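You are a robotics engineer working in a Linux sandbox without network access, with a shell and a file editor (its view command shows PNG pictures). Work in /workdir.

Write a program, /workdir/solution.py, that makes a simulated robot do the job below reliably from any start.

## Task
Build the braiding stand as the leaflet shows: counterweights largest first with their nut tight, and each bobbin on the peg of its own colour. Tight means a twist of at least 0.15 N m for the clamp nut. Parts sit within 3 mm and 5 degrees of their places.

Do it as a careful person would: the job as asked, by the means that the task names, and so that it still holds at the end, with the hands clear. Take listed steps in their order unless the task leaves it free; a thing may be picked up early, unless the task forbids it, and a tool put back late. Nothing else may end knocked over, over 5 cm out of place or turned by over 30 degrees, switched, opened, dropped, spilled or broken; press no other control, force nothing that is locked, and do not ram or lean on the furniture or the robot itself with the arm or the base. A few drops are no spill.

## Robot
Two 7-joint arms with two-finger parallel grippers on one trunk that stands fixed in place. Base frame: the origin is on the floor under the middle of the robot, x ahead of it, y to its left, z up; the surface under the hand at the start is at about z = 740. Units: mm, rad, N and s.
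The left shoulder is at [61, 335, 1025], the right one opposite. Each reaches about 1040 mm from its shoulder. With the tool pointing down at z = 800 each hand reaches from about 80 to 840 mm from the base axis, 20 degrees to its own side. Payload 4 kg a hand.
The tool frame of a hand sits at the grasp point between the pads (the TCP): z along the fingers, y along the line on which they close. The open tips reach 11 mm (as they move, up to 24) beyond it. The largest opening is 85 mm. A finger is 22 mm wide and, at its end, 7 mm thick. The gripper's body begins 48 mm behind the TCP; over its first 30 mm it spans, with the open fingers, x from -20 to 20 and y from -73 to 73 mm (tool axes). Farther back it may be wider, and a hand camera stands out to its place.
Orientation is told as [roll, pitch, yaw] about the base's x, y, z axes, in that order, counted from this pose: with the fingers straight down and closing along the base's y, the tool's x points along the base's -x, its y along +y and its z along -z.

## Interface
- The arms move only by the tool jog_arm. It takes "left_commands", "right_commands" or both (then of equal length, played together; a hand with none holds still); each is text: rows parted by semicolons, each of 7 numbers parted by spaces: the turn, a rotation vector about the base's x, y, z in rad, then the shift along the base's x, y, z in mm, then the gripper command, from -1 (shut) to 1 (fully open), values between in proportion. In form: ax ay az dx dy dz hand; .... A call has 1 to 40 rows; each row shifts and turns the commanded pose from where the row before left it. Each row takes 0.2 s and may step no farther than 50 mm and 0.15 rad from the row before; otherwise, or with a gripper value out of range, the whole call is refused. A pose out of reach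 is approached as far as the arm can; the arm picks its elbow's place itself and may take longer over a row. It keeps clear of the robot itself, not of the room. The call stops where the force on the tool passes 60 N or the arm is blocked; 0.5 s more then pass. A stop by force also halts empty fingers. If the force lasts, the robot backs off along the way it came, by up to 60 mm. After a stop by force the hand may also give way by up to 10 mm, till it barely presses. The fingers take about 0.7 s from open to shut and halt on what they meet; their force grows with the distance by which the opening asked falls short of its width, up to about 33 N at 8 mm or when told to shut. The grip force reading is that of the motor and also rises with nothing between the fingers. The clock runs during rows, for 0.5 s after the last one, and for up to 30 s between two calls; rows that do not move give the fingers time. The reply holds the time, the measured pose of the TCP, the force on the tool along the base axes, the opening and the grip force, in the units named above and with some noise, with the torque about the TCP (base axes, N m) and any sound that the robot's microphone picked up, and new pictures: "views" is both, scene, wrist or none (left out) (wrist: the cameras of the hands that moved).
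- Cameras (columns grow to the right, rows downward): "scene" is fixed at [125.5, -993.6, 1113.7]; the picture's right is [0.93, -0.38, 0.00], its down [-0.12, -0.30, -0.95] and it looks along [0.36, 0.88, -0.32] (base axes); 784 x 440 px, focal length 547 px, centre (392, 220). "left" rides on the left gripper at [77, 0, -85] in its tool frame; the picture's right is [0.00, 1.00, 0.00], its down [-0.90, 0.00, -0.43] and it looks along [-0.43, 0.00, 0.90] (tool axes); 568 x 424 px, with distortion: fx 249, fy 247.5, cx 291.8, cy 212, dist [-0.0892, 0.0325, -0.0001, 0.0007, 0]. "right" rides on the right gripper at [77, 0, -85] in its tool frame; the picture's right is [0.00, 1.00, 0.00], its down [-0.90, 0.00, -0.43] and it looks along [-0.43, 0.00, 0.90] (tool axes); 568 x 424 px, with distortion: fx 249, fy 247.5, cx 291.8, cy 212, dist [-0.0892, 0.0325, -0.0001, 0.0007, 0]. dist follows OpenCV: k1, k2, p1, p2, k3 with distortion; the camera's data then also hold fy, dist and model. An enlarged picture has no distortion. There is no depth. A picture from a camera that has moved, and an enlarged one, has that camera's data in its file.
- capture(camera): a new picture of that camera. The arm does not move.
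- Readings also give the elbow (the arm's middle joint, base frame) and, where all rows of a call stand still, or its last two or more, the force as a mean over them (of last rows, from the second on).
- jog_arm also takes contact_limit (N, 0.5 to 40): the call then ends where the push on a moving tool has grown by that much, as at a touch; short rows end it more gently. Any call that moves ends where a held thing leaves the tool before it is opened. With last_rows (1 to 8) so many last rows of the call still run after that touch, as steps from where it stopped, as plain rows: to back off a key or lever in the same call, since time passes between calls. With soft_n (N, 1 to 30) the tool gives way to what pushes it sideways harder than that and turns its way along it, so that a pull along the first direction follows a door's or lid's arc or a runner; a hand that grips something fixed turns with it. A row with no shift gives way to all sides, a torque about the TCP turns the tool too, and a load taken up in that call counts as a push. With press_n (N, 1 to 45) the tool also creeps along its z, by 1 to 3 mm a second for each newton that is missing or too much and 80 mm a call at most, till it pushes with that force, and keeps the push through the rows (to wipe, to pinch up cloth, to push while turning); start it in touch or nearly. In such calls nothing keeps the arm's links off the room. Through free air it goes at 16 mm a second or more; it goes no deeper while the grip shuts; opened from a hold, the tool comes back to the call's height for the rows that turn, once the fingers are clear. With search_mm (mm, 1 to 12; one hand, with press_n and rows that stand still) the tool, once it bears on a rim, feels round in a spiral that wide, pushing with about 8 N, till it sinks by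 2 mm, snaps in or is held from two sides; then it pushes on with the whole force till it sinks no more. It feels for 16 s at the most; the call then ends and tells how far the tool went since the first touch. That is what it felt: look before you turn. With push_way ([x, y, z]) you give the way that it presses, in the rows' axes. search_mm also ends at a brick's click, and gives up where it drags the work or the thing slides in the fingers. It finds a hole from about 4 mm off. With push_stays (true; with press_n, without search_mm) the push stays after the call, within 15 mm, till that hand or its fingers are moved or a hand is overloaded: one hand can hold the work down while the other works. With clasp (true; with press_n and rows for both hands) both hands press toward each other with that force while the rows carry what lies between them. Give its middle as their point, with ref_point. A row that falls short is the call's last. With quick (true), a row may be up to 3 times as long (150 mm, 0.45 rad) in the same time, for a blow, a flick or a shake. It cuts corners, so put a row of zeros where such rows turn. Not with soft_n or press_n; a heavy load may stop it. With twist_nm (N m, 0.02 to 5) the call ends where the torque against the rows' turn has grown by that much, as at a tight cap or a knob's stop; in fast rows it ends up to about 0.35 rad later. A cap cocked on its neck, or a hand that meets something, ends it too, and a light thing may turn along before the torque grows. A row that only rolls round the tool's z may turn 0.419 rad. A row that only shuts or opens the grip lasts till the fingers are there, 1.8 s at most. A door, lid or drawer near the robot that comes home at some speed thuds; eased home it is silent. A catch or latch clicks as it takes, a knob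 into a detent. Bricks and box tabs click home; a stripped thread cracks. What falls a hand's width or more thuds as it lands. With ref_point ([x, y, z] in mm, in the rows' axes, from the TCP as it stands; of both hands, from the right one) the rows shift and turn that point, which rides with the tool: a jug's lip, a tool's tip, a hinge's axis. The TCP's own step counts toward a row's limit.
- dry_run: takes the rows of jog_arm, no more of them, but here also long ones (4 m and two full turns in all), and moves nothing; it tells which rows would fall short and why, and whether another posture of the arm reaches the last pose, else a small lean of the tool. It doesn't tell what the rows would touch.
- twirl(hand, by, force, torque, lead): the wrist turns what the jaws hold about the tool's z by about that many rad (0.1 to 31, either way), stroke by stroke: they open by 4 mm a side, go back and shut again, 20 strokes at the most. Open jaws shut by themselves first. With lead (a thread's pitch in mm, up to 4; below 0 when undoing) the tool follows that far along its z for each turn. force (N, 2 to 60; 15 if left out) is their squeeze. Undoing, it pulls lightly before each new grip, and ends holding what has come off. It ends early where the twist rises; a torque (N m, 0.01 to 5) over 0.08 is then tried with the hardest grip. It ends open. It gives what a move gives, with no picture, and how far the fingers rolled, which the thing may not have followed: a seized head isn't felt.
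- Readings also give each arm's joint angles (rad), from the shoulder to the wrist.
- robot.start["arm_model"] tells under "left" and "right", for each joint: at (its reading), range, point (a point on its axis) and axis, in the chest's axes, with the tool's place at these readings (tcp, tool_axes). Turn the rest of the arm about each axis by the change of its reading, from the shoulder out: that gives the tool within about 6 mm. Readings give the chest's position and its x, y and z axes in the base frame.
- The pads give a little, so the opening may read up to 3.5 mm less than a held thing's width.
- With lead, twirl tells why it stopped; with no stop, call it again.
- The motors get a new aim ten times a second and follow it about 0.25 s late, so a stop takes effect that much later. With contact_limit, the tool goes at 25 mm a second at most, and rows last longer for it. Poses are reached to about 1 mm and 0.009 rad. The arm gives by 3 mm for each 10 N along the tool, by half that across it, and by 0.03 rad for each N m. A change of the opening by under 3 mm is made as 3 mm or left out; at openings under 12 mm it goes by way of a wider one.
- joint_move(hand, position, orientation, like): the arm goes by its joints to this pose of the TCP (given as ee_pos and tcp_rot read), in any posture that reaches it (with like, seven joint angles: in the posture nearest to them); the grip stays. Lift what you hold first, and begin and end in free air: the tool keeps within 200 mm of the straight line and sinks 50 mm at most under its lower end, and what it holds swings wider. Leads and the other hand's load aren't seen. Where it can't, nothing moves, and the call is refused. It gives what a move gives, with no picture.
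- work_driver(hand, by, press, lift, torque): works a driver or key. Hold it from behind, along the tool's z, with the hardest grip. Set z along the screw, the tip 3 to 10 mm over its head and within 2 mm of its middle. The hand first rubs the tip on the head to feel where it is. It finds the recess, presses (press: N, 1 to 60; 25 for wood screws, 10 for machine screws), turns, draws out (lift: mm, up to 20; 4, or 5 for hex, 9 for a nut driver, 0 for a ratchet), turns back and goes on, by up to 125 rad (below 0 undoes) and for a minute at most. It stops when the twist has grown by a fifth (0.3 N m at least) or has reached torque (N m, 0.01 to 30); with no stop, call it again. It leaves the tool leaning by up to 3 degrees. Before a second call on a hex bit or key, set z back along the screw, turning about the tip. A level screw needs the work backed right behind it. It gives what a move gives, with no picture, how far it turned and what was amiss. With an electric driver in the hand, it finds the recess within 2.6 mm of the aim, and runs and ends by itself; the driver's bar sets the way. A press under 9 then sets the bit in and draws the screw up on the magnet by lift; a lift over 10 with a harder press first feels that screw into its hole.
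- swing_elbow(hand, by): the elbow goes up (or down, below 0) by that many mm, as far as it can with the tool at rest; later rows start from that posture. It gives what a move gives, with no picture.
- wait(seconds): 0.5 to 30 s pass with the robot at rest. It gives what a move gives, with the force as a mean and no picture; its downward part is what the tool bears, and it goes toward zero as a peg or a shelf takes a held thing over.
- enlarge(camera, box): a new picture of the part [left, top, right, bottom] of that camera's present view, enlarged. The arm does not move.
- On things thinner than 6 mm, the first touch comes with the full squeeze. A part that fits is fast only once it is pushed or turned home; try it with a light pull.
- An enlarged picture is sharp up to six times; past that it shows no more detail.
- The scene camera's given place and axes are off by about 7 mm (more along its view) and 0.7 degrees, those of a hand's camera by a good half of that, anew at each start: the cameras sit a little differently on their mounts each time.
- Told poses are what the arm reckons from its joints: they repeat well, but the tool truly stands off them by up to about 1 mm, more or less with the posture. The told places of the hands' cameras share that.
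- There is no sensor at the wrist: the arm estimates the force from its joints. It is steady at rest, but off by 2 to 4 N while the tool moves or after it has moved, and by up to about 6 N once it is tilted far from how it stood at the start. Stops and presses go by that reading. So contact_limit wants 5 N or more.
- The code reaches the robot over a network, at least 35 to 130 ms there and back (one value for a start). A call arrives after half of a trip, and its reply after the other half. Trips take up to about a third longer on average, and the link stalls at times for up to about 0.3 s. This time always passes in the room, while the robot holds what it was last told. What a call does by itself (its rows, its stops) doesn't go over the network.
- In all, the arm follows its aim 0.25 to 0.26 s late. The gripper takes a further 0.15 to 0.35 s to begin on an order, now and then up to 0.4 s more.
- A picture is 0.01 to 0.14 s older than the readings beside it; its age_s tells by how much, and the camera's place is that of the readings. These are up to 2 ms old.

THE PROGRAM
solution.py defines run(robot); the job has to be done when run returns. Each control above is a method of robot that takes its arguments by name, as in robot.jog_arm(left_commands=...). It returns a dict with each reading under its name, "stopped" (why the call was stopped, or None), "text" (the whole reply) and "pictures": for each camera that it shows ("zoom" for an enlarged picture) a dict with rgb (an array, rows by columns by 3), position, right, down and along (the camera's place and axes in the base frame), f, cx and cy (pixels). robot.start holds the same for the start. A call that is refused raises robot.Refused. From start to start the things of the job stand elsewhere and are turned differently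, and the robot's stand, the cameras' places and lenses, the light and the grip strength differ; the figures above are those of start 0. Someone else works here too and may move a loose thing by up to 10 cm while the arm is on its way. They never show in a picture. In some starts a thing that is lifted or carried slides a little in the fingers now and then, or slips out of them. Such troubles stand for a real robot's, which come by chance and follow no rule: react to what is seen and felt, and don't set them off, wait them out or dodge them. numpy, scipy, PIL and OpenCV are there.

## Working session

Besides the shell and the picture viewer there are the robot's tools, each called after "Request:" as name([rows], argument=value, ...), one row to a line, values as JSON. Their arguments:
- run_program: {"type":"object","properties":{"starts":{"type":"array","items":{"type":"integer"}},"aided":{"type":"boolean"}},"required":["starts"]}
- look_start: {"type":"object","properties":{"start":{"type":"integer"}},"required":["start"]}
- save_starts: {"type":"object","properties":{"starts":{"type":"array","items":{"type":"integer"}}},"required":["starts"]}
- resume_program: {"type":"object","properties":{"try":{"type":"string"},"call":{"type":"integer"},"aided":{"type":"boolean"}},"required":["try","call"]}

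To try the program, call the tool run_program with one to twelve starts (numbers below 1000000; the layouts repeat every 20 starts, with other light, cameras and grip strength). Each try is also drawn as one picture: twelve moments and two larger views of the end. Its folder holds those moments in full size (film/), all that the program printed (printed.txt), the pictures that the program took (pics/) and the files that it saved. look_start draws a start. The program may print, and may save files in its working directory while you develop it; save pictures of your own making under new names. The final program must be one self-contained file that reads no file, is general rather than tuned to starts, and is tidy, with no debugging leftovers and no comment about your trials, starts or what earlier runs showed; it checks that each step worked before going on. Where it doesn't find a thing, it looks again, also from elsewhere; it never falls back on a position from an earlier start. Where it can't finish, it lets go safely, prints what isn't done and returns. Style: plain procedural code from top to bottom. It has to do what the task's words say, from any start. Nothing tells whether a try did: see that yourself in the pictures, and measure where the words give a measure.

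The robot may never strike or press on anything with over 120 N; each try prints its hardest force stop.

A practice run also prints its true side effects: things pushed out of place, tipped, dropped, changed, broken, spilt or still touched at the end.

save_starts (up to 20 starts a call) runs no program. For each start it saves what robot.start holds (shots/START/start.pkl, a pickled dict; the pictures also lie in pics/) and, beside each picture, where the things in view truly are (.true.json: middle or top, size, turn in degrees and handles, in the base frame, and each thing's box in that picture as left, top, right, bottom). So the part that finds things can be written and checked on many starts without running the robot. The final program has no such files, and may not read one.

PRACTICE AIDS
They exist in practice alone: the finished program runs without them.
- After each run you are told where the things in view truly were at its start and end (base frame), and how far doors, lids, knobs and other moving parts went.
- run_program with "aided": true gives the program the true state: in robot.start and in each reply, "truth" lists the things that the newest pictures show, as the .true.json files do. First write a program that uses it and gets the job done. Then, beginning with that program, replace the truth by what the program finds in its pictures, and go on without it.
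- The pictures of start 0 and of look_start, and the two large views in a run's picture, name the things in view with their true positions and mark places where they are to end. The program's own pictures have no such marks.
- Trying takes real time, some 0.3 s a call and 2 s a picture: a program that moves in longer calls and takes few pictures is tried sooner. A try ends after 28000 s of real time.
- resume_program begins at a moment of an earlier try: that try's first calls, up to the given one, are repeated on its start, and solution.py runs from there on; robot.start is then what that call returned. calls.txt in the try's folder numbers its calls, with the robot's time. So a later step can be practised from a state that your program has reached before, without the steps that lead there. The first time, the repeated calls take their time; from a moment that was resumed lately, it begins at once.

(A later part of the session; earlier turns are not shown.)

```bash
cd /workdir; cat dev/p3_world.py
```

```text
# ---------------------------------------------------------------- keeping track of the things
def list_jobs():
    """The steps in the leaflet's order. A seat is the place of the part's foot in the base's axes; the entry is how
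    far above it the part meets its rod, peg, hole or legs."""
    jobs = [(kind, kind, kind, (0, 0, 9.0 * k), ROD_HEIGHT - 9.0 * k) for k, kind in enumerate(WEIGHTS)]
    jobs += [("nut", "nut", "nut", (0, 0, 36.0), ROD_HEIGHT - 36.0)]
    jobs += [(f"leg {k + 1}", "leg", "leg", (*place, -TENON), TENON) for k, place in enumerate(LEG_PLACES)]
    jobs += [(f"rail {k + 1}", "rail", "rail", (0, y, LEG_SHOULDER - TENON), HEIGHT["leg"] - LEG_SHOULDER)
             for k, y in enumerate((42.0, -42.0))]
    jobs += [(colour + " bobbin", "bobbin", colour, (*peg_place(colour), 0.3), PEG_HEIGHT) for colour in BOBBIN_ORDER]
    jobs += [("top", "top", "top", (0, 0, HEIGHT["leg"] - TENON - SOCKET), SOCKET)]
    return [dict(zip(("name", "kind", "label", "seat", "entry"), job)) for job in jobs]


def has_gone(view, thing):
    """Whether the picture shows bare table where the thing was last seen."""
    kind = thing["kind"]
    if thing.get("fallen"):
        return False
    if kind == "rack":
        points = patch(-100, 100, -20, 20, RACK_HEIGHT, 20)
    elif kind == "leg":
        points = np.array([(0, 0, z) for z in range(40, 180, 15)])
    else:
        points = part_points(kind) * [0.7, 0.6 if kind == "rail" else 0.7, 0] + (HEIGHT[kind] - 2) * UP
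    points = placed_at([*thing["at"][:2], thing["yaw"]], points)
    if kind == "leg":
        wood, seen = share_at(view, "wood", points)
        return seen > 0.7 and wood < 0.15 and np.linalg.norm(view["origin"] - thing["at"]) < 500
    table, seen = share_at(view, "table", points)
    return seen > 0.7 and table > 0.5


def note_sightings(view):
    """Brings the list of loose things up to date with a picture."""
    things = [thing for thing in WORLD["loose"] if not has_gone(view, thing)]
    for part in find_parts(view):
        kind, weight = part["kind"], part["score"] ** 4
        votes = {kind: weight}
        if kind == "bobbin":
            colours = thread_votes(view, part["at"])
            votes = {colour: weight * (0.03 + count / (sum(colours.values()) + 8)) for colour, count in colours.items()}
        part["sharpness"] = weight / np.linalg.norm(view["origin"] - part["at"])
        near = {"top": 70, "rack": 60}.get(kind, 20)
        same = [thing for thing in things if apart(thing["at"], part["at"]) < near
                and (thing["kind"] == kind or not {kind, thing["kind"]} & {"top", "rack", "leg"})]
        if any(thing.get("fallen") and covers(thing, part["at"]) for thing in things):
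            continue
        if not same:
            things.append({**part, "votes": votes})
            continue
        for label, vote in votes.items():
            same[0]["votes"][label] = same[0]["votes"].get(label, 0) + vote
        if part["sharpness"] > same[0]["sharpness"]:
            same[0].update(part, yaw=same[0]["yaw"] if kind == "top" else part["yaw"])
    WORLD["loose"] = things


def share_out():
    """Gives each open step the loose thing that fits it best; returns the pairs."""
    jobs, things = WORLD["jobs"], WORLD["loose"]
    votes = np.array([[thing["votes"].get(job["label"], 0) for thing in things] for job in jobs])
    votes = votes.reshape(len(jobs), len(things))
    pairs = [(jobs[i], things[k]) for i, k in zip(*linear_sum_assignment(-np.sqrt(votes))) if votes[i, k] > 0.015]
    for job, thing in pairs:
        thing["kind"] = job["kind"]
    return pairs


def forget(thing):
    WORLD["loose"] = [other for other in WORLD["loose"] if other is not thing]


def rule_out(label):
    """Forgets that things which no step wants for this label had ever looked like it."""
    wanted = [thing for job, thing in share_out() if job["label"] == label]
    for thing in WORLD["loose"]:
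        if not any(thing is other for other in wanted):
            thing["votes"].pop(label, None)


def axes_of(thing):
    """A thing's axes: it leans toward its yaw."""
    return turn_z(thing["yaw"]) @ turn_y(thing["lean"])


def seat_of(job):
    return {"kind": job["kind"], "at": on_base(*job["seat"]), "yaw": WORLD["base"][3], "lean": 0.0,
            "entry": job["entry"], "seated": True}


def columns_of(thing):
    """A thing as upright cylinders (x, y, radius, top)."""
    kind, at, axes = thing["kind"], thing["at"], axes_of(thing)
    if kind == "rack":
        return [(*(at + x * axes[:, 0])[:2], 29, at[2] + RACK_HEIGHT) for x in np.linspace(-85, 85, 7)]
    if kind == "rail":
        return [(*place[:2], 14, place[2]) for place in at + np.linspace([-36, 0, 14], [36, 0, 14], 7) @ axes.T]
    if thing["lean"]:
        middles = at + np.linspace(0, HEIGHT[kind], 2 + int(HEIGHT[kind] / 12))[:, None] * axes[:, 2]
        return [(*place[:2], RADIUS[kind], place[2] + RADIUS[kind]) for place in middles]
    if kind == "leg":
        return [(*at[:2], 10, at[2] + LEG_SHOULDER), (*at[:2], 7, at[2] + HEIGHT[kind])]
    return [(*at[:2], RADIUS[kind], at[2] + HEIGHT[kind])]


def covers(thing, place):
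    return any(apart(column, place) < column[2] + 8 for column in columns_of(thing))


def sure_things():
    """The loose things that are surely there."""
    wanted = [thing for _, thing in share_out()]
    return [thing for thing in WORLD["loose"] if thing["score"] > 0.65 or any(thing is other for other in wanted)]


def obstacles(but=None):
    """Everything that stands on the table, but for one loose thing and the leaflet, as upright cylinders."""
    x, y, deck, _ = WORLD["base"]
    columns = [(x, y, BASE_RADIUS, deck), (x, y, 3, deck + ROD_HEIGHT)]
    columns += [(*on_base(*peg_place(colour))[:2], 4, deck + PEG_HEIGHT) for colour in PATCHES]
    for thing in [seat_of(job) for job in WORLD["built"]] + sure_things():
        columns += columns_of(thing) if thing is not but else []
    return np.array(columns)


# ---------------------------------------------------------------- planning
# A pose is (x, y, z, yaw, tilt). The yaw counts on through whole turns, as the wrist does.
def raised(pose, height):
    return pose + [0, 0, height, 0, 0]


def all_axes(poses):
    return Rotation.from_euler("ZY", poses[:, 3:], degrees=True).as_matrix() @ TOOL_DOWN


def clearance(points, poses, columns):
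    """For each pose, the least distance between these points of the tool and the cylinders or the leaflet; it is
    below zero, too, where they would dip into the table."""
    cloud = (poses[:, None, :3] + points @ all_axes(poses).transpose(0, 2, 1)).astype(np.float32)
    low, high = cloud.min(1), cloud.max(1)
    least = np.where(low[:, 2] > WORLD["table"] - 4, 40.0, -5.0)
    for x, y, radius, top in columns:
        near = (low[:, 2] < top + 40) & (np.maximum(low[:, :2] - (x, y), (x, y) - high[:, :2]).max(1) < radius + 40)
        part = cloud[near]
        gaps = np.maximum(np.hypot(part[..., 0] - x, part[..., 1] - y) - radius, part[..., 2] - top)
        least[near] = np.minimum(least[near], gaps.min(1))
    if WORLD["leaflet"] is not None:
        x, y, yaw = WORLD["leaflet"]
        back, across, up = np.moveaxis((cloud - [x, y, WORLD["table"]]) @ turn_z(yaw), 2, 0)
        sine, cosine = heading(LEAFLET_LEAN)[1::-1]
        gaps = np.max([up * cosine - back * sine, abs(across) - LEAFLET_HALF_WIDTH, up - LEAFLET_LENGTH * sine - 3], 0)
        least = np.minimum(least, gaps.min(1) - 6)
    return least


def middle_yaw(hand, place):
    """The tool's yaw at this place with the wrist in the middle of its range."""
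    return bearing(np.asarray(place)[..., :3].T - SHOULDER[hand].reshape((3,) + (1,) * (np.ndim(place) - 1))) + 180


def wall(values, start, steep, end, weight=12.0):
    """A cost that rises gently from a start, steeply near the end of a range, and is infinite beyond it."""
    cost = weight * ramp(values, start, steep) ** 2 + 150 * ramp(values, steep, end)
    return np.where(ramp(values, steep, end) < 1, cost, np.inf)


def strain(hand, poses):
    """For each pose, a cost that grows as the arm nears a limit, the trunk, or a pose that it has failed to reach."""
    fingers = all_axes(poses)[:, :, 2]
    wrist = poses[:, :3] - WRIST_BACK * fingers
    length = np.linalg.norm(wrist - SHOULDER[hand], axis=1)
    ahead = (wrist - SHOULDER[hand]) / length[:, None]
    above = UP - ahead * ahead[:, 2:]
    above /= np.linalg.norm(above, axis=1, keepdims=True)
    cosine = np.clip((length ** 2 + FOREARM ** 2 - UPPER_ARM ** 2) / (2 * length * FOREARM), -1, 1)[:, None]
    bend = np.arccos(((cosine * ahead - np.sqrt(1 - cosine ** 2) * above) * fingers).sum(1).clip(-1, 1))
    lean = np.arccos(ahead[:, 2]) - np.arcsin(FOREARM / UPPER_ARM * np.sqrt(1 - cosine[:, 0] ** 2))
    cost = (wall(length, 690, 726, 731) + wall(length, 340, 288, 280) + wall(bend, 0.6, 0.31, 0.27)
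            + wall(bend, 1.75, 1.96, 2.0) + wall(abs(poses[:, 3] - middle_yaw(hand, wrist)), 110, 172, 180)
            + wall(wrist[:, 0], 220, 150, 130) + 20 * ramp(lean, 0.25, 0)
            + 20 * ramp(-SIDE[hand] * poses[:, 1], 60, 330))
    for missed in ARM[hand]["missed"]:
        cost += 200 * ramp(way_size(poses - missed), 70, 0)
    return np.where((poses[:, 4] > LEAST_TILT - 2) & (poses[:, 4] < MOST_TILT + 2), cost, np.inf)


def grip_width(kind):
    return {"top": 60.5, "leg": 14.0}.get(kind, 2 * RADIUS[kind])


def open_gap(kind, seated=False):
    """How far the fingers open round a part: less on its seat, where its place is sure and room is scarce."""
    return grip_width(kind) + (7 if seated else 14)


def tcp_offset(kind, tilt, point, tips):
    """Where the TCP is when the tilted fingers pass a point and end at the height of tips."""
    sine, cosine = heading(tilt)[1::-1]
    return point + np.array([sine, 0, cosine]) * (tip_reach(grip_width(kind)) - (point[2] - tips) / cosine)


def upright_grasps(kind, seated, fine):
    """The ways to grip an upright part: the tool's tilt and offset against it, the turns about it, and a cost."""
    tilts = [0, 4, -4, 8, -8, 14, -14, 20, 26, 32, 39, 46, 53, 60] + fine * [2, -2, 6, -6, 11, -11, 17, -17, -22, 56]
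    tilts = [0] if kind == "nut" and seated else tilts
    places = {"nut": [(0, 0, 4, 0)], "leg": [(0, 0, 138, 0), (0, 0, 150, 6)],
              "top": [(0, 49.5, 2, 0), (0, -49.5, 2, 0)],
              "rail": [(0, 0, 1.5, 0), (6, 0, 1.5, 3), (-6, 0, 1.5, 3)],
              "bobbin": [(0, 0, 4, 0), (0, 0, 14, 3), (0, 0, 24, 9)]}.get(kind, [(0, 0, 1.2, 0)])
    turns = np.arange(0, 360, 180.0 if kind == "rail" else 5.0)
    for tilt, (ahead, aside, lowest, cost) in itertools.product(tilts, places):
        tips = lowest + 11 * abs(np.sin(np.radians(tilt)))
        point = np.array([ahead, aside, max(tips, (tips + HEIGHT[kind]) / 2)])
        yield {"tilt": tilt, "offset": tcp_offset(kind, tilt, point, tips), "turns": turns, "height": point[2],
               "cost": cost + 0.6 * abs(tilt)}


def fallen_grasps(kind, thing):
    """The same for a part that lies or leans: the fingers close across its axis."""
    heights = {"leg": (135.0, 120.0, 155.0), "nut": (11.0,)}.get(kind, (HEIGHT[kind] / 2,))
    floor = HEIGHT[kind] / 2 * heading(thing["lean"])[0] - depth_below(kind, thing["lean"])
    tilts = (0, 15, -15, 30, -30, -38, 40, 52, 60)
    for turn, tilt, height, depth in itertools.product((0, 180), tilts, heights, (12, 5)):
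        lean = thing["lean"] * heading(turn)[0]
        point, (sine, cosine) = turn_y(lean)[:, 2] * height, heading(tilt)[1::-1]
        tips = max(floor + 1.5 + 11 * abs(sine), point[2] - depth * cosine)
        yield {"tilt": tilt - lean, "offset": turn_y(-lean) @ tcp_offset(kind, tilt, point, tips),
               "turns": np.array([turn]), "height": height,
               "cost": 0.1 * abs(tilt) + 5 * ramp(tilt, -30, -40) + 12 - depth + 0.2 * abs(height - heights[0])}


def pose_costs(hand, thing, poses, rise, columns):
    """What each pose costs in room and reach, with the fingers open round a thing."""
    costs = (strain(hand, poses) + strain(hand, raised(poses, rise))) / 2
    good = np.isfinite(costs)
    if good.any():
        higher = columns[columns[:, 3] > min(thing["at"][2] + 1, poses[:, 2].min() - 20)]
        points = hand_points(open_gap(thing["kind"], thing.get("seated")), 9)
        costs[good] += wall(clearance(points, poses[good], higher), 14, 1, -2, 55)
    return costs


def grasp_costs(hand, grasp, thing, turns, rise, columns):
    """The tool's poses for a grasp at each turn against the thing's yaw, and what each costs."""
    middle = middle_yaw(hand, thing["at"])
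    yaws, leans = middle + wrap(thing["yaw"] + turns - middle), thing["lean"] * np.cos(np.radians(turns))
    places = thing["at"] + Rotation.from_euler("ZY", np.c_[yaws, leans], degrees=True).apply(grasp["offset"])
    poses = np.c_[places, yaws, grasp["tilt"] + leans]
    return poses, pose_costs(hand, thing, poses, rise, columns)


def lift_height(kind):
    return 24 + SLACK[kind]


def hover_height(goal):
    """How far above its goal a part is brought, and looked at, before it is lowered."""
    return goal["entry"] + HOVER + SLACK[goal["kind"]]


def grip_on(thing, position, axes):
    """A thing's place in the frame of a tool that grips it; the pads square it to themselves."""
    part = axes.T @ axes_of(thing)
    square = Rotation.align_vectors([part[:, 2] * [1, 0, 1]], [part[:, 2]])[0].as_matrix()
    return {"kind": thing["kind"], "foot": (thing["at"] - position) @ axes, "axes": square @ part, "looks": None}


def best_grasp(thing, goal, hands, columns, fine=False):
    """The cheapest grasp, with the poses in which it picks the thing up and puts it at the goal, or None."""
    kind, best = thing["kind"], {"cost": np.inf}
    grasps = fallen_grasps(kind, thing) if thing["lean"] else upright_grasps(kind, goal["seated"], fine)
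    turns = np.arange(0, 360, 180.0 if kind == "rail" or goal["lean"] else 2.5 if fine else 5.0)
    for grasp, hand in itertools.product(sorted(grasps, key=lambda grasp: grasp["cost"]), hands):
        if grasp["cost"] > best["cost"]:
            break
        puts, put_costs = grasp_costs(hand, grasp, goal, turns, hover_height(goal), columns)
        if grasp["cost"] + put_costs.min() >= best["cost"]:
            continue
        picks, pick_costs = grasp_costs(hand, grasp, thing, grasp["turns"], LOOK_HEIGHT, columns)
        change = abs(picks - pose_now(hand)) @ [0.01, 0.01, 0, 0.02, 0.1]
        pick_costs += change + 6 * ramp(change, 0.3, 0.8)
        costs = grasp["cost"] + pick_costs[:, None] + put_costs + 0.015 * abs(picks[:, None, 3] - puts[:, 3])
        if kind == "top" and goal["seated"]:
            costs[wrap(grasp["turns"][:, None] - turns, 180) != 0] = np.inf
        i, k = np.unravel_index(costs.argmin(), costs.shape)
        if costs[i, k] < best["cost"]:
            best = {"hand": hand, "grasp": grasp, "pick": picks[i], "put": puts[k], "cost": costs[i, k], "goal": goal}
    if best["cost"] > 110 and goal["seated"] and not fine:
        return best_grasp(thing, goal, hands, columns, True)
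    return best if "hand" in best else None


def plan_move(thing, goal, hands=tuple(SIDE)):
    """The best way for one hand to take a loose thing to a goal, or None."""
    columns = obstacles(thing)
    while plan := best_grasp(thing, goal, hands, columns):
        held = grip_on(thing, plan["pick"][:3], tool_axes(*plan["pick"][3:]))
        start, end = raised(plan["pick"], lift_height(held["kind"])), raised(plan["put"], hover_height(goal))
        if plan_route(plan["hand"], start, end, grip_width(held["kind"]), held, columns):
            return plan
        hands = [hand for hand in hands if hand != plan["hand"]]
    return None


def table_goals(kind, lean, yaw, columns):
    """Free places on the table where a part may be set down, upright or lying, the handiest first."""
    spots = np.array([(WORLD["edge"] + x, y, WORLD["table"]) for x in range(40, 340, 20) for y in range(-480, 481, 20)])
    room = (np.linalg.norm(spots[:, None, :2] - columns[:, :2], axis=2) - columns[:, 2]).min(1)
    room = np.minimum(room, spots[:, 0] - WORLD["edge"] - 15)
    room -= max(RADIUS[kind], 47 * (kind == "rail"), HEIGHT[kind] / 2 * bool(lean))
    costs = 0.4 * abs(spots[:, 1]) + 0.3 * abs(spots[:, 0] - 400) - 4 * np.minimum(room, 60)
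    costs[room < 5] = np.inf
    offset = RADIUS[kind] * UP - HEIGHT[kind] / 2 * heading(yaw) if lean else 0
    goals = []
    while len(goals) < 6 and np.isfinite(costs.min()):
        spot = spots[costs.argmin()]
        goals.append({"kind": kind, "at": spot + offset, "yaw": yaw, "lean": lean, "entry": 12.0, "seated": False})
        costs[np.linalg.norm(spots - spot, axis=1) < 70] = np.inf
    return goals


def plan_step(job, things):
    """How to bring one of the things to its seat or, failing that, to a stop on the table on the way there."""
    kind, seat = job["kind"], seat_of(job)
    things = [thing for thing in things if thing.get("fallen")][:1] or things
    plan, thing = None, things[0]
    if not thing["lean"] or kind == "leg":
        plans = [(plan_move(other, seat), other) for other in things]
        plan, thing = min(plans, key=lambda pair: pair[0]["cost"] if pair[0] else np.inf)
        if plan and (plan["cost"] < 75 or kind == "leg" or thing.get("set down")):
            return plan, thing
    for lean, yaw in [(0.0, 0.0)] * (kind != "leg") + [(90.0, yaw) for yaw in (180.0, 120.0, 240.0) if thing["lean"]]:
        for stop in table_goals(kind, lean, yaw, obstacles(thing)):
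            first = plan_move(thing, stop)
            if first and thing["lean"] and kind != "leg":
                return first, thing
            second = first and plan_move(stop, seat)
            if second and (plan is None or max(first["cost"], second["cost"]) + 25 < plan["cost"]):
                return first, thing
            if second:
                break
    if plan is None:
        raise Trouble(f"no hand can bring the {job['name']} to its place")
    return plan, thing


def carried_points(gap, held):
    """Points on a hand and on what it holds, be that in its place or slid down."""
    if held is None:
        return hand_points(gap, 12)
    part = part_points(held["kind"])
    slid = part[part[:, 2] == 0] - SLACK[held["kind"]] * UP
    return np.vstack([hand_points(gap, 12), held["foot"] + np.vstack([part, slid]) @ held["axes"].T])


def way_size(change):
    """How far apart two poses are, a degree counting for 1.6 mm."""
    return np.hypot(np.linalg.norm(change[..., :3], axis=-1), 1.6 * np.linalg.norm(change[..., 3:], axis=-1))


def possible_ways(hand, start, goal):
    """Ways between two poses: straight, over the things at several levels, drawn in, and round the base."""
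    def at(place, level, share):
        return np.array([*place[:2], level, *(start + share * (goal - start))[3:]])

    def drawn_in(pose, pull):
        inward = np.array([440, SIDE[hand] * 150]) - pose[:2]
        return pose[:2] + inward * min(1, pull / (np.linalg.norm(inward) + 1e-6))

    def from_base(radius, angle):
        return WORLD["base"][:2] + radius * heading(angle)[:2]

    ways = [[start, goal]]
    for rise in (0, 25, 50, 90, 140, 200, 270):
        level = max(start[2], goal[2]) + rise
        up, over = at(start, level, 0), at(goal, level, 1)
        for first, last in itertools.product((0, 70, 160, 280), repeat=2):
            middle = [at(drawn_in(start, first), level, 0), at(drawn_in(goal, last), level, 1)]
            ways.append([start, *middle, goal])
            if first or last:
                ways += [[start, up, *middle, over, goal], [start, raised(start, 25), *middle, raised(goal, 25), goal]]
        outside = [from_base(max(185, apart(end, WORLD["base"])), bearing(end[:2] - WORLD["base"][:2]))
                   for end in (start, goal)]
        detours = [[at(from_base(radius, angle), level, 0.5)] for radius in (190, 260) for angle in range(60, 301, 30)]
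        for vias in [[]] + detours if rise < 100 else []:
            ways.append([start, up, at(outside[0], level, 0), *vias, at(outside[1], level, 1), over, goal])
    return [np.array(way) for way in ways]


def plan_route(hand, start, goal, gap, held, columns):
    """The corners of a short way that keeps clear of the things, within reach, and low with a load; or None."""
    def effort(way):
        heights = np.maximum((way[1:, 2] + way[:-1, 2]) / 2 - max(start[2], goal[2]), 0)
        return (way_size(np.diff(way, axis=0)) * (1 + (held is not None) * heights / 100)).sum()

    points, ends = carried_points(gap, held), np.array([start, goal])
    end_room, best, best_cost = clearance(points, ends, columns), None, np.inf
    for way in sorted(possible_ways(hand, start, goal), key=effort):
        if effort(way) > best_cost:
            break
        poses = np.vstack([np.linspace(a, b, 2 + int(way_size(b - a) / 14))[1:] for a, b in zip(way, way[1:])])
        needed = np.minimum((end_room - 3 + 0.1 * way_size((poses[:, None] - ends) * [1, 1, 0, 1, 1])).min(1), 3)
        cost = effort(way) + strain(hand, poses[min(2, len(poses) - 1):]).mean() * 5
        for share in range(min(3, len(poses))):
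            if cost < best_cost:
                room = clearance(points, poses[share::3], columns)
                cost += 100 * (ramp(room, 24, 0) ** 2).sum() if (room > needed[share::3]).all() else np.inf
        if cost < best_cost:
            best, best_cost = way, cost
    return None if best is None else [b for a, b in zip(best, best[1:]) if way_size(b - a) > 0.01] or [goal]


def best_look(place, distance, earlier=()):
    """A hand and a pose in which its camera has a place in clear sight, from another side than in earlier views."""
    columns, sight, options = obstacles(), turn_y(-14)[:, 2], []
    for hand, length in itertools.product(SIDE, (distance, distance + 60, distance + 140)):
        poses = np.array([(0, 0, 0, middle_yaw(hand, place) + twist, tilt)
                          for twist in range(-150, 151, 30) for tilt in (-15, 0, 15, 30, 45)], float)
        poses[:, :3] = place - all_axes(poses) @ (CAMERA_AT + length * sight)
        line = CAMERA_AT + np.linspace(0, length - 40, 25)[:, None] * sight
        costs = strain(hand, poses) + 0.2 * length + 0.01 * way_size(poses - pose_now(hand)) + 0.1 * abs(poses[:, 4])
        costs += 40 * ramp(clearance(line, poses, columns[columns[:, 3] > place[2] + 10]), 20, 0)
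        costs[clearance(hand_points(85, 12), poses, columns) < 15] = np.inf
        for view in earlier:
            before = (place - view["origin"]) / np.linalg.norm(place - view["origin"])
            costs += 70 * ramp(all_axes(poses) @ sight @ before, 0.7, 1.0) + 10 * (hand != view["hand"])
        options.append((costs.min(), hand, poses[costs.argmin()]))
    cost, hand, pose = min(options, key=lambda option: option[0])
    if not np.isfinite(cost):
        raise Trouble(f"no hand can look at {np.round(place)}")
    return hand, pose
```

```bash
cd /workdir; cat dev/p4_motion.py
```

```text
# ---------------------------------------------------------------- moving
def noted(reply):
    WORLD["reply"] = reply
    return reply


def tool_now(hand):
    return measured_tool(WORLD["reply"], hand)


def pose_now(hand):
    position, axes = tool_now(hand)
    roll = np.degrees(WORLD["reply"][hand + "_joint angles"][6])
    about = middle_yaw(hand, position - WRIST_BACK * axes[:, 2]) - SIDE[hand] * roll
    yaw = about + wrap(bearing(axes[:, 1]) - 90 - about)
    return np.array([*position, yaw, np.degrees(np.arctan2(-axes[:, 2] @ heading(yaw), -axes[2, 2]))])


def rows_through(hand, corners, step, turn_step=8.2):
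    """Rows (turn and shift) from where the tool stands through these poses, with a pause at each corner."""
    start, axes, rows = pose_now(hand), tool_now(hand)[1], []
    askew = Rotation.from_matrix(axes @ tool_axes(*start[3:]).T).as_rotvec()
    for corner in corners:
        change = corner - start
        turn = np.hypot(*change[3:]) + np.degrees(np.linalg.norm(askew))
        count = 1 + int(max(np.linalg.norm(change[:3]) / step, turn / turn_step))
        rows += [np.zeros(6)] if rows else []
        for share in np.arange(1, count + 1) / count:
            ahead = Rotation.from_rotvec(askew * (1 - share)).as_matrix() @ tool_axes(*(start + share * change)[3:])
            rows.append(np.r_[Rotation.from_matrix(ahead @ axes.T).as_rotvec(), change[:3] / count])
            axes = ahead
        start, askew = corner, np.zeros(3)
    return rows


def commands(hand, rows):
    grip = ARM[hand]["gap"] / 42.5 - 1
    return {hand + "_commands": "; ".join(" ".join(f"{value:.5f}" for value in (*row, grip)) for row in rows)}


def play(robot, hand, rows, views="none", **options):
    """Plays rows with the hand's present grip, up to the first stop; returns the last reply."""
    for first in range(0, len(rows), 40):
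        reply = noted(robot.jog_arm(**commands(hand, rows[first:first + 40]), **options,
                                    views=views if first + 40 >= len(rows) else "none"))
        if reply["stopped"]:
            break
    held = ARM[hand]["held"]
    if held is not None and reply[hand + "_finger_gap"] < grip_width(held["kind"]) - 6:
        ARM[hand]["held"], WORLD["last seen"] = None, tool_now(hand)[0]
        raise Trouble(f"the {held['kind']} has left the fingers")
    return reply


def move(robot, hand, corners, step=48.0, rest=0, **options):
    """Moves through poses and checks that the tool got there."""
    step = step if ARM[hand]["held"] is None else min(step, 24.0)
    for way in (corners, corners[-1:]):
        reply = play(robot, hand, rows_through(hand, way, step) + [np.zeros(6)] * rest, **options)
        miss = pose_now(hand) - corners[-1]
        distance = np.linalg.norm(miss[:3])
        if not reply["stopped"] and distance < 6 and abs(wrap(miss[3:])).max() < 5:
            return reply
        if reply["stopped"] or distance > 30:
            break
    if not reply["stopped"]:
        ARM[hand]["missed"].append(corners[-1])
    raise Trouble(f"the {hand} arm stopped {distance:.0f} mm short: {reply['stopped']}")


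def shift(robot, hand, by, step=25.0, **options):
    """Shifts the tool without turning it."""
    count = 1 + int(np.linalg.norm(by) / step)
    return play(robot, hand, [np.r_[0, 0, 0, np.divide(by, count)]] * count + [np.zeros(6)], **options)


def set_gap(robot, hand, gap, views="none"):
    """Opens or shuts the fingers and returns the opening that they reach."""
    ARM[hand]["gap"] = gap
    return play(robot, hand, [np.zeros(6)], views)[hand + "_finger_gap"]


def settle_arm(robot, hand, pose):
    """Takes the arm by its joints to a pose in free air, with the elbow up and the wrist unwound."""
    middle = middle_yaw(hand, pose)
    first, last = -SIDE[hand] * np.radians([middle - 180, pose[3] - middle])
    like = [first - 0.15, 0.4, -0.25, 1.3, 0.1, 1.4, last]
    orientation = Rotation.from_matrix(tool_axes(*pose[3:]) @ TOOL_DOWN).as_euler("xyz")
    noted(robot.joint_move(hand=hand, position=list(pose[:3]), orientation=list(orientation), like=like))


def is_twisted(hand):
    """Whether the elbow has wandered so far round that a joint may soon meet its end."""
    angles = WORLD["reply"][hand + "_joint angles"]
    return angles[1] < -0.05 or abs(angles[2]) > 1.35


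def falls_short(robot, hand, corners):
    reply = robot.dry_run(**commands(hand, rows_through(hand, corners, 250, 50)[:40]))
    return bool(reply.get(hand + " hand would fall short"))


def route_to(hand, goal):
    way = plan_route(hand, pose_now(hand), goal, WORLD["reply"][hand + "_finger_gap"], ARM[hand]["held"], obstacles())
    if way is None:
        raise Trouble(f"the {hand} arm has no free way to {np.round(goal[:3])}")
    return way


def park(robot, hand):
    """Takes a hand out of the other's way and sets its arm straight."""
    if np.linalg.norm(pose_now(hand) - HOME[hand]) > 30:
        way = route_to(hand, HOME[hand])
        if falls_short(robot, hand, way):
            noted(robot.swing_elbow(hand=hand, by=150))
        move(robot, hand, way)
    if is_twisted(hand):
        settle_arm(robot, hand, HOME[hand])


def make_room(robot, hand):
    """Gets a hand ready for work: the other one aside and its own arm straight."""
    park(robot, OTHER[hand])
    if is_twisted(hand):
        park(robot, hand)


def travel(robot, hand, pose, onward=()):
    """Goes to a pose round the things in the way, in a posture that reaches the onward poses too."""
    way = route_to(hand, pose)
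    if falls_short(robot, hand, [*way, *onward]):
        noted(robot.swing_elbow(hand=hand, by=150))
        if falls_short(robot, hand, [*way, *onward]):
            park(robot, hand)
            settle_arm(robot, hand, HOME[hand])
            way = route_to(hand, pose)
    move(robot, hand, way)


def picture_of(reply, hand):
    return make_view(reply, hand, reply["pictures"][hand])


def look_from(robot, hand, pose, onward=()):
    """Goes to a pose and takes a picture there with the hand's camera; empty fingers open out of its sight."""
    if ARM[hand]["held"] is None:
        make_room(robot, hand)
    travel(robot, hand, pose, onward)
    set_gap(robot, hand, 85.0 if ARM[hand]["held"] is None else 0.0, "wrist")
    return picture_of(WORLD["reply"], hand)


def glance_from(robot, hand, pose):
    """The same, straight through free air."""
    return picture_of(move(robot, hand, [pose], rest=2, views="wrist"), hand)


# ---------------------------------------------------------------- looking round
def calibration_poses(hand):
    """Four poses that look at the base from all round."""
    poses = []
    for twist, tilt in ((-140, -10), (-60, 14), (30, 18), (115, -5)):
        yaw = middle_yaw(hand, WORLD["base"]) - SIDE[hand] * twist
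        pose = np.array([*(WORLD["base"][:3] - tool_axes(yaw, tilt) @ [-17, 0, 184]), yaw, tilt])
        pose[2] = max(pose[2], WORLD["table"] + 215)
        while not strain(hand, pose[None])[0] < 25 and pose[0] > 300:
            pose[:2] += 5 * heading(middle_yaw(hand, pose))[:2]
        poses.append(pose)
    return poses


def calibrate(hand, views):
    """Finds how the hand's camera sits on its mount, together with the base's pose."""
    guess = [*WORLD["base"][:2], WORLD["table"] + BASE_HEIGHT, WORLD["base"][3], 0, 0, 0, 0, 0, 0]
    numbers, on_edge, _ = fit_outline(views, lambda numbers, _: base_outline(numbers[:4]), guess,
                                      [30, 30, 0.02, 10, 8, 8, 8, 12, 12, 12], (14, 9, 6, 4, 2.5),
                                      lambda numbers, view: mounted(view, numbers[4:]))
    if on_edge < 0.6:
        raise Trouble(f"the {hand} camera's pictures do not fit the base")
    WORLD["base"] = numbers[:4]
    ARM[hand].update(mount=numbers[4:], calibrated=True)


def survey_pose(hand, x, y, tilt):
    place = np.array([x, SIDE[hand] * y, WORLD["table"] + 345])
    return np.array([*place, 180 + SIDE[hand] * 8, tilt])


def survey(robot):
    """Unwinds both arms, finds the base, calibrates both cameras on it and lists what lies on the table."""
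    views = []
    for hand in SIDE:
        play(robot, hand, rows_through(hand, [raised(pose_now(hand), WORLD["table"] + 360 - pose_now(hand)[2])], 48))
    for hand in sorted(SIDE, key=lambda hand: -abs(pose_now(hand)[1])):
        settle_arm(robot, hand, HOME[hand])
    for hand in SIDE:
        views += [glance_from(robot, hand, survey_pose(hand, *spot)) for spot in SURVEY_SPOTS[:2]]
        move(robot, hand, [HOME[hand]])
    WORLD["base"] = find_base(views)
    for hand, spot in [(hand, spot) for spot in SURVEY_SPOTS[2:] for hand in SIDE]:
        if WORLD["base"] is None:
            views.append(glance_from(robot, hand, survey_pose(hand, *spot)))
            move(robot, hand, [HOME[hand]])
            WORLD["base"] = find_base(views)
    if WORLD["base"] is None:
        raise Trouble("the base is not in sight")
    for hand in SIDE:
        poses = calibration_poses(hand)
        move(robot, hand, [raised(poses[0], 60)])
        views += [glance_from(robot, hand, pose) for pose in poses]
        move(robot, hand, [raised(poses[-1], 40), HOME[hand]])
        settle_arm(robot, hand, HOME[hand])
        calibrate(hand, [view for view in views if view["hand"] == hand])
    views = [picture_of(view["reply"], view["hand"]) for view in views]
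    WORLD.update(leaflet=find_leaflet(views), edge=find_table_edge(views))
    for view in views:
        note_sightings(view)


def known_things():
    return [seat_of(job) for job in WORLD["built"]] + sure_things()


def look_closely(robot, job, place):
    """Looks from two or three sides at a place where a part may have fallen; returns the part if it is there."""
    views, thing = [], {"score": 0.0}
    while len(views) < 3 and thing["score"] < 0.6:
        views.append(unexplained(look_from(robot, *best_look(place, 215, views)), job, known_things()))
        if len(views) > 1:
            thing = fit_fallen(views, job["kind"], place, obstacles())
            continue
        near = [other for other in stray_places(views[0], job) if apart(other, place) < 40 + HEIGHT[job["kind"]] / 4]
        if not near:
            break
        place = near[0]
    return thing if thing["score"] > 0.45 else None


def seek_fallen(robot, job, view):
    """Follows up what a wide view shows of a part that may have fallen, and notes the part if it is found."""
    def visits(place):
        return sum(apart(place, other) < 30 for other in WORLD["searched"])

    places = [place for place in stray_places(unexplained(view, job, known_things()), job) if visits(place) < 4]
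    for place in sorted(places, key=visits)[:3]:
        WORLD["searched"].append(place)
        thing = look_closely(robot, job, place)
        if thing:
            for other in WORLD["loose"]:
                if other["score"] < 0.65 and covers(thing, other["at"]):
                    forget(other)
            WORLD["loose"].append({**thing, "sharpness": np.inf, "votes": {job["label"]: 2.0}, "fallen": True})
            return


def loose_parts(robot, job):
    """The loose things that may serve for a step. While one is missing, it is sought where it was last seen, and then
    all over the table."""
    def found(least=0.0):
        return [thing for other, thing in share_out() if other["label"] == label and thing["votes"][label] > least]

    label, views = job["label"], []
    needed = sum(other["label"] == label for other in WORLD["jobs"])
    spots = [(hand, survey_pose(hand, *spot)) for spot in SURVEY_SPOTS for hand in SIDE]
    for spot in [None, None] * (WORLD["last seen"] is not None) + spots:
        if len(found(0.1 if views and spot is None else 0.0)) >= needed:
            break
        spot = spot or best_look(np.array([*WORLD["last seen"][:2], WORLD["table"] + 20]), 300, views)
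        views.append(look_from(robot, *spot))
        note_sightings(views[-1])
        if len(found(0.1)) < needed:
            seek_fallen(robot, job, views[-1])
    if not found():
        raise Trouble(f"the {job['name']} is not in sight")
    return found()
```

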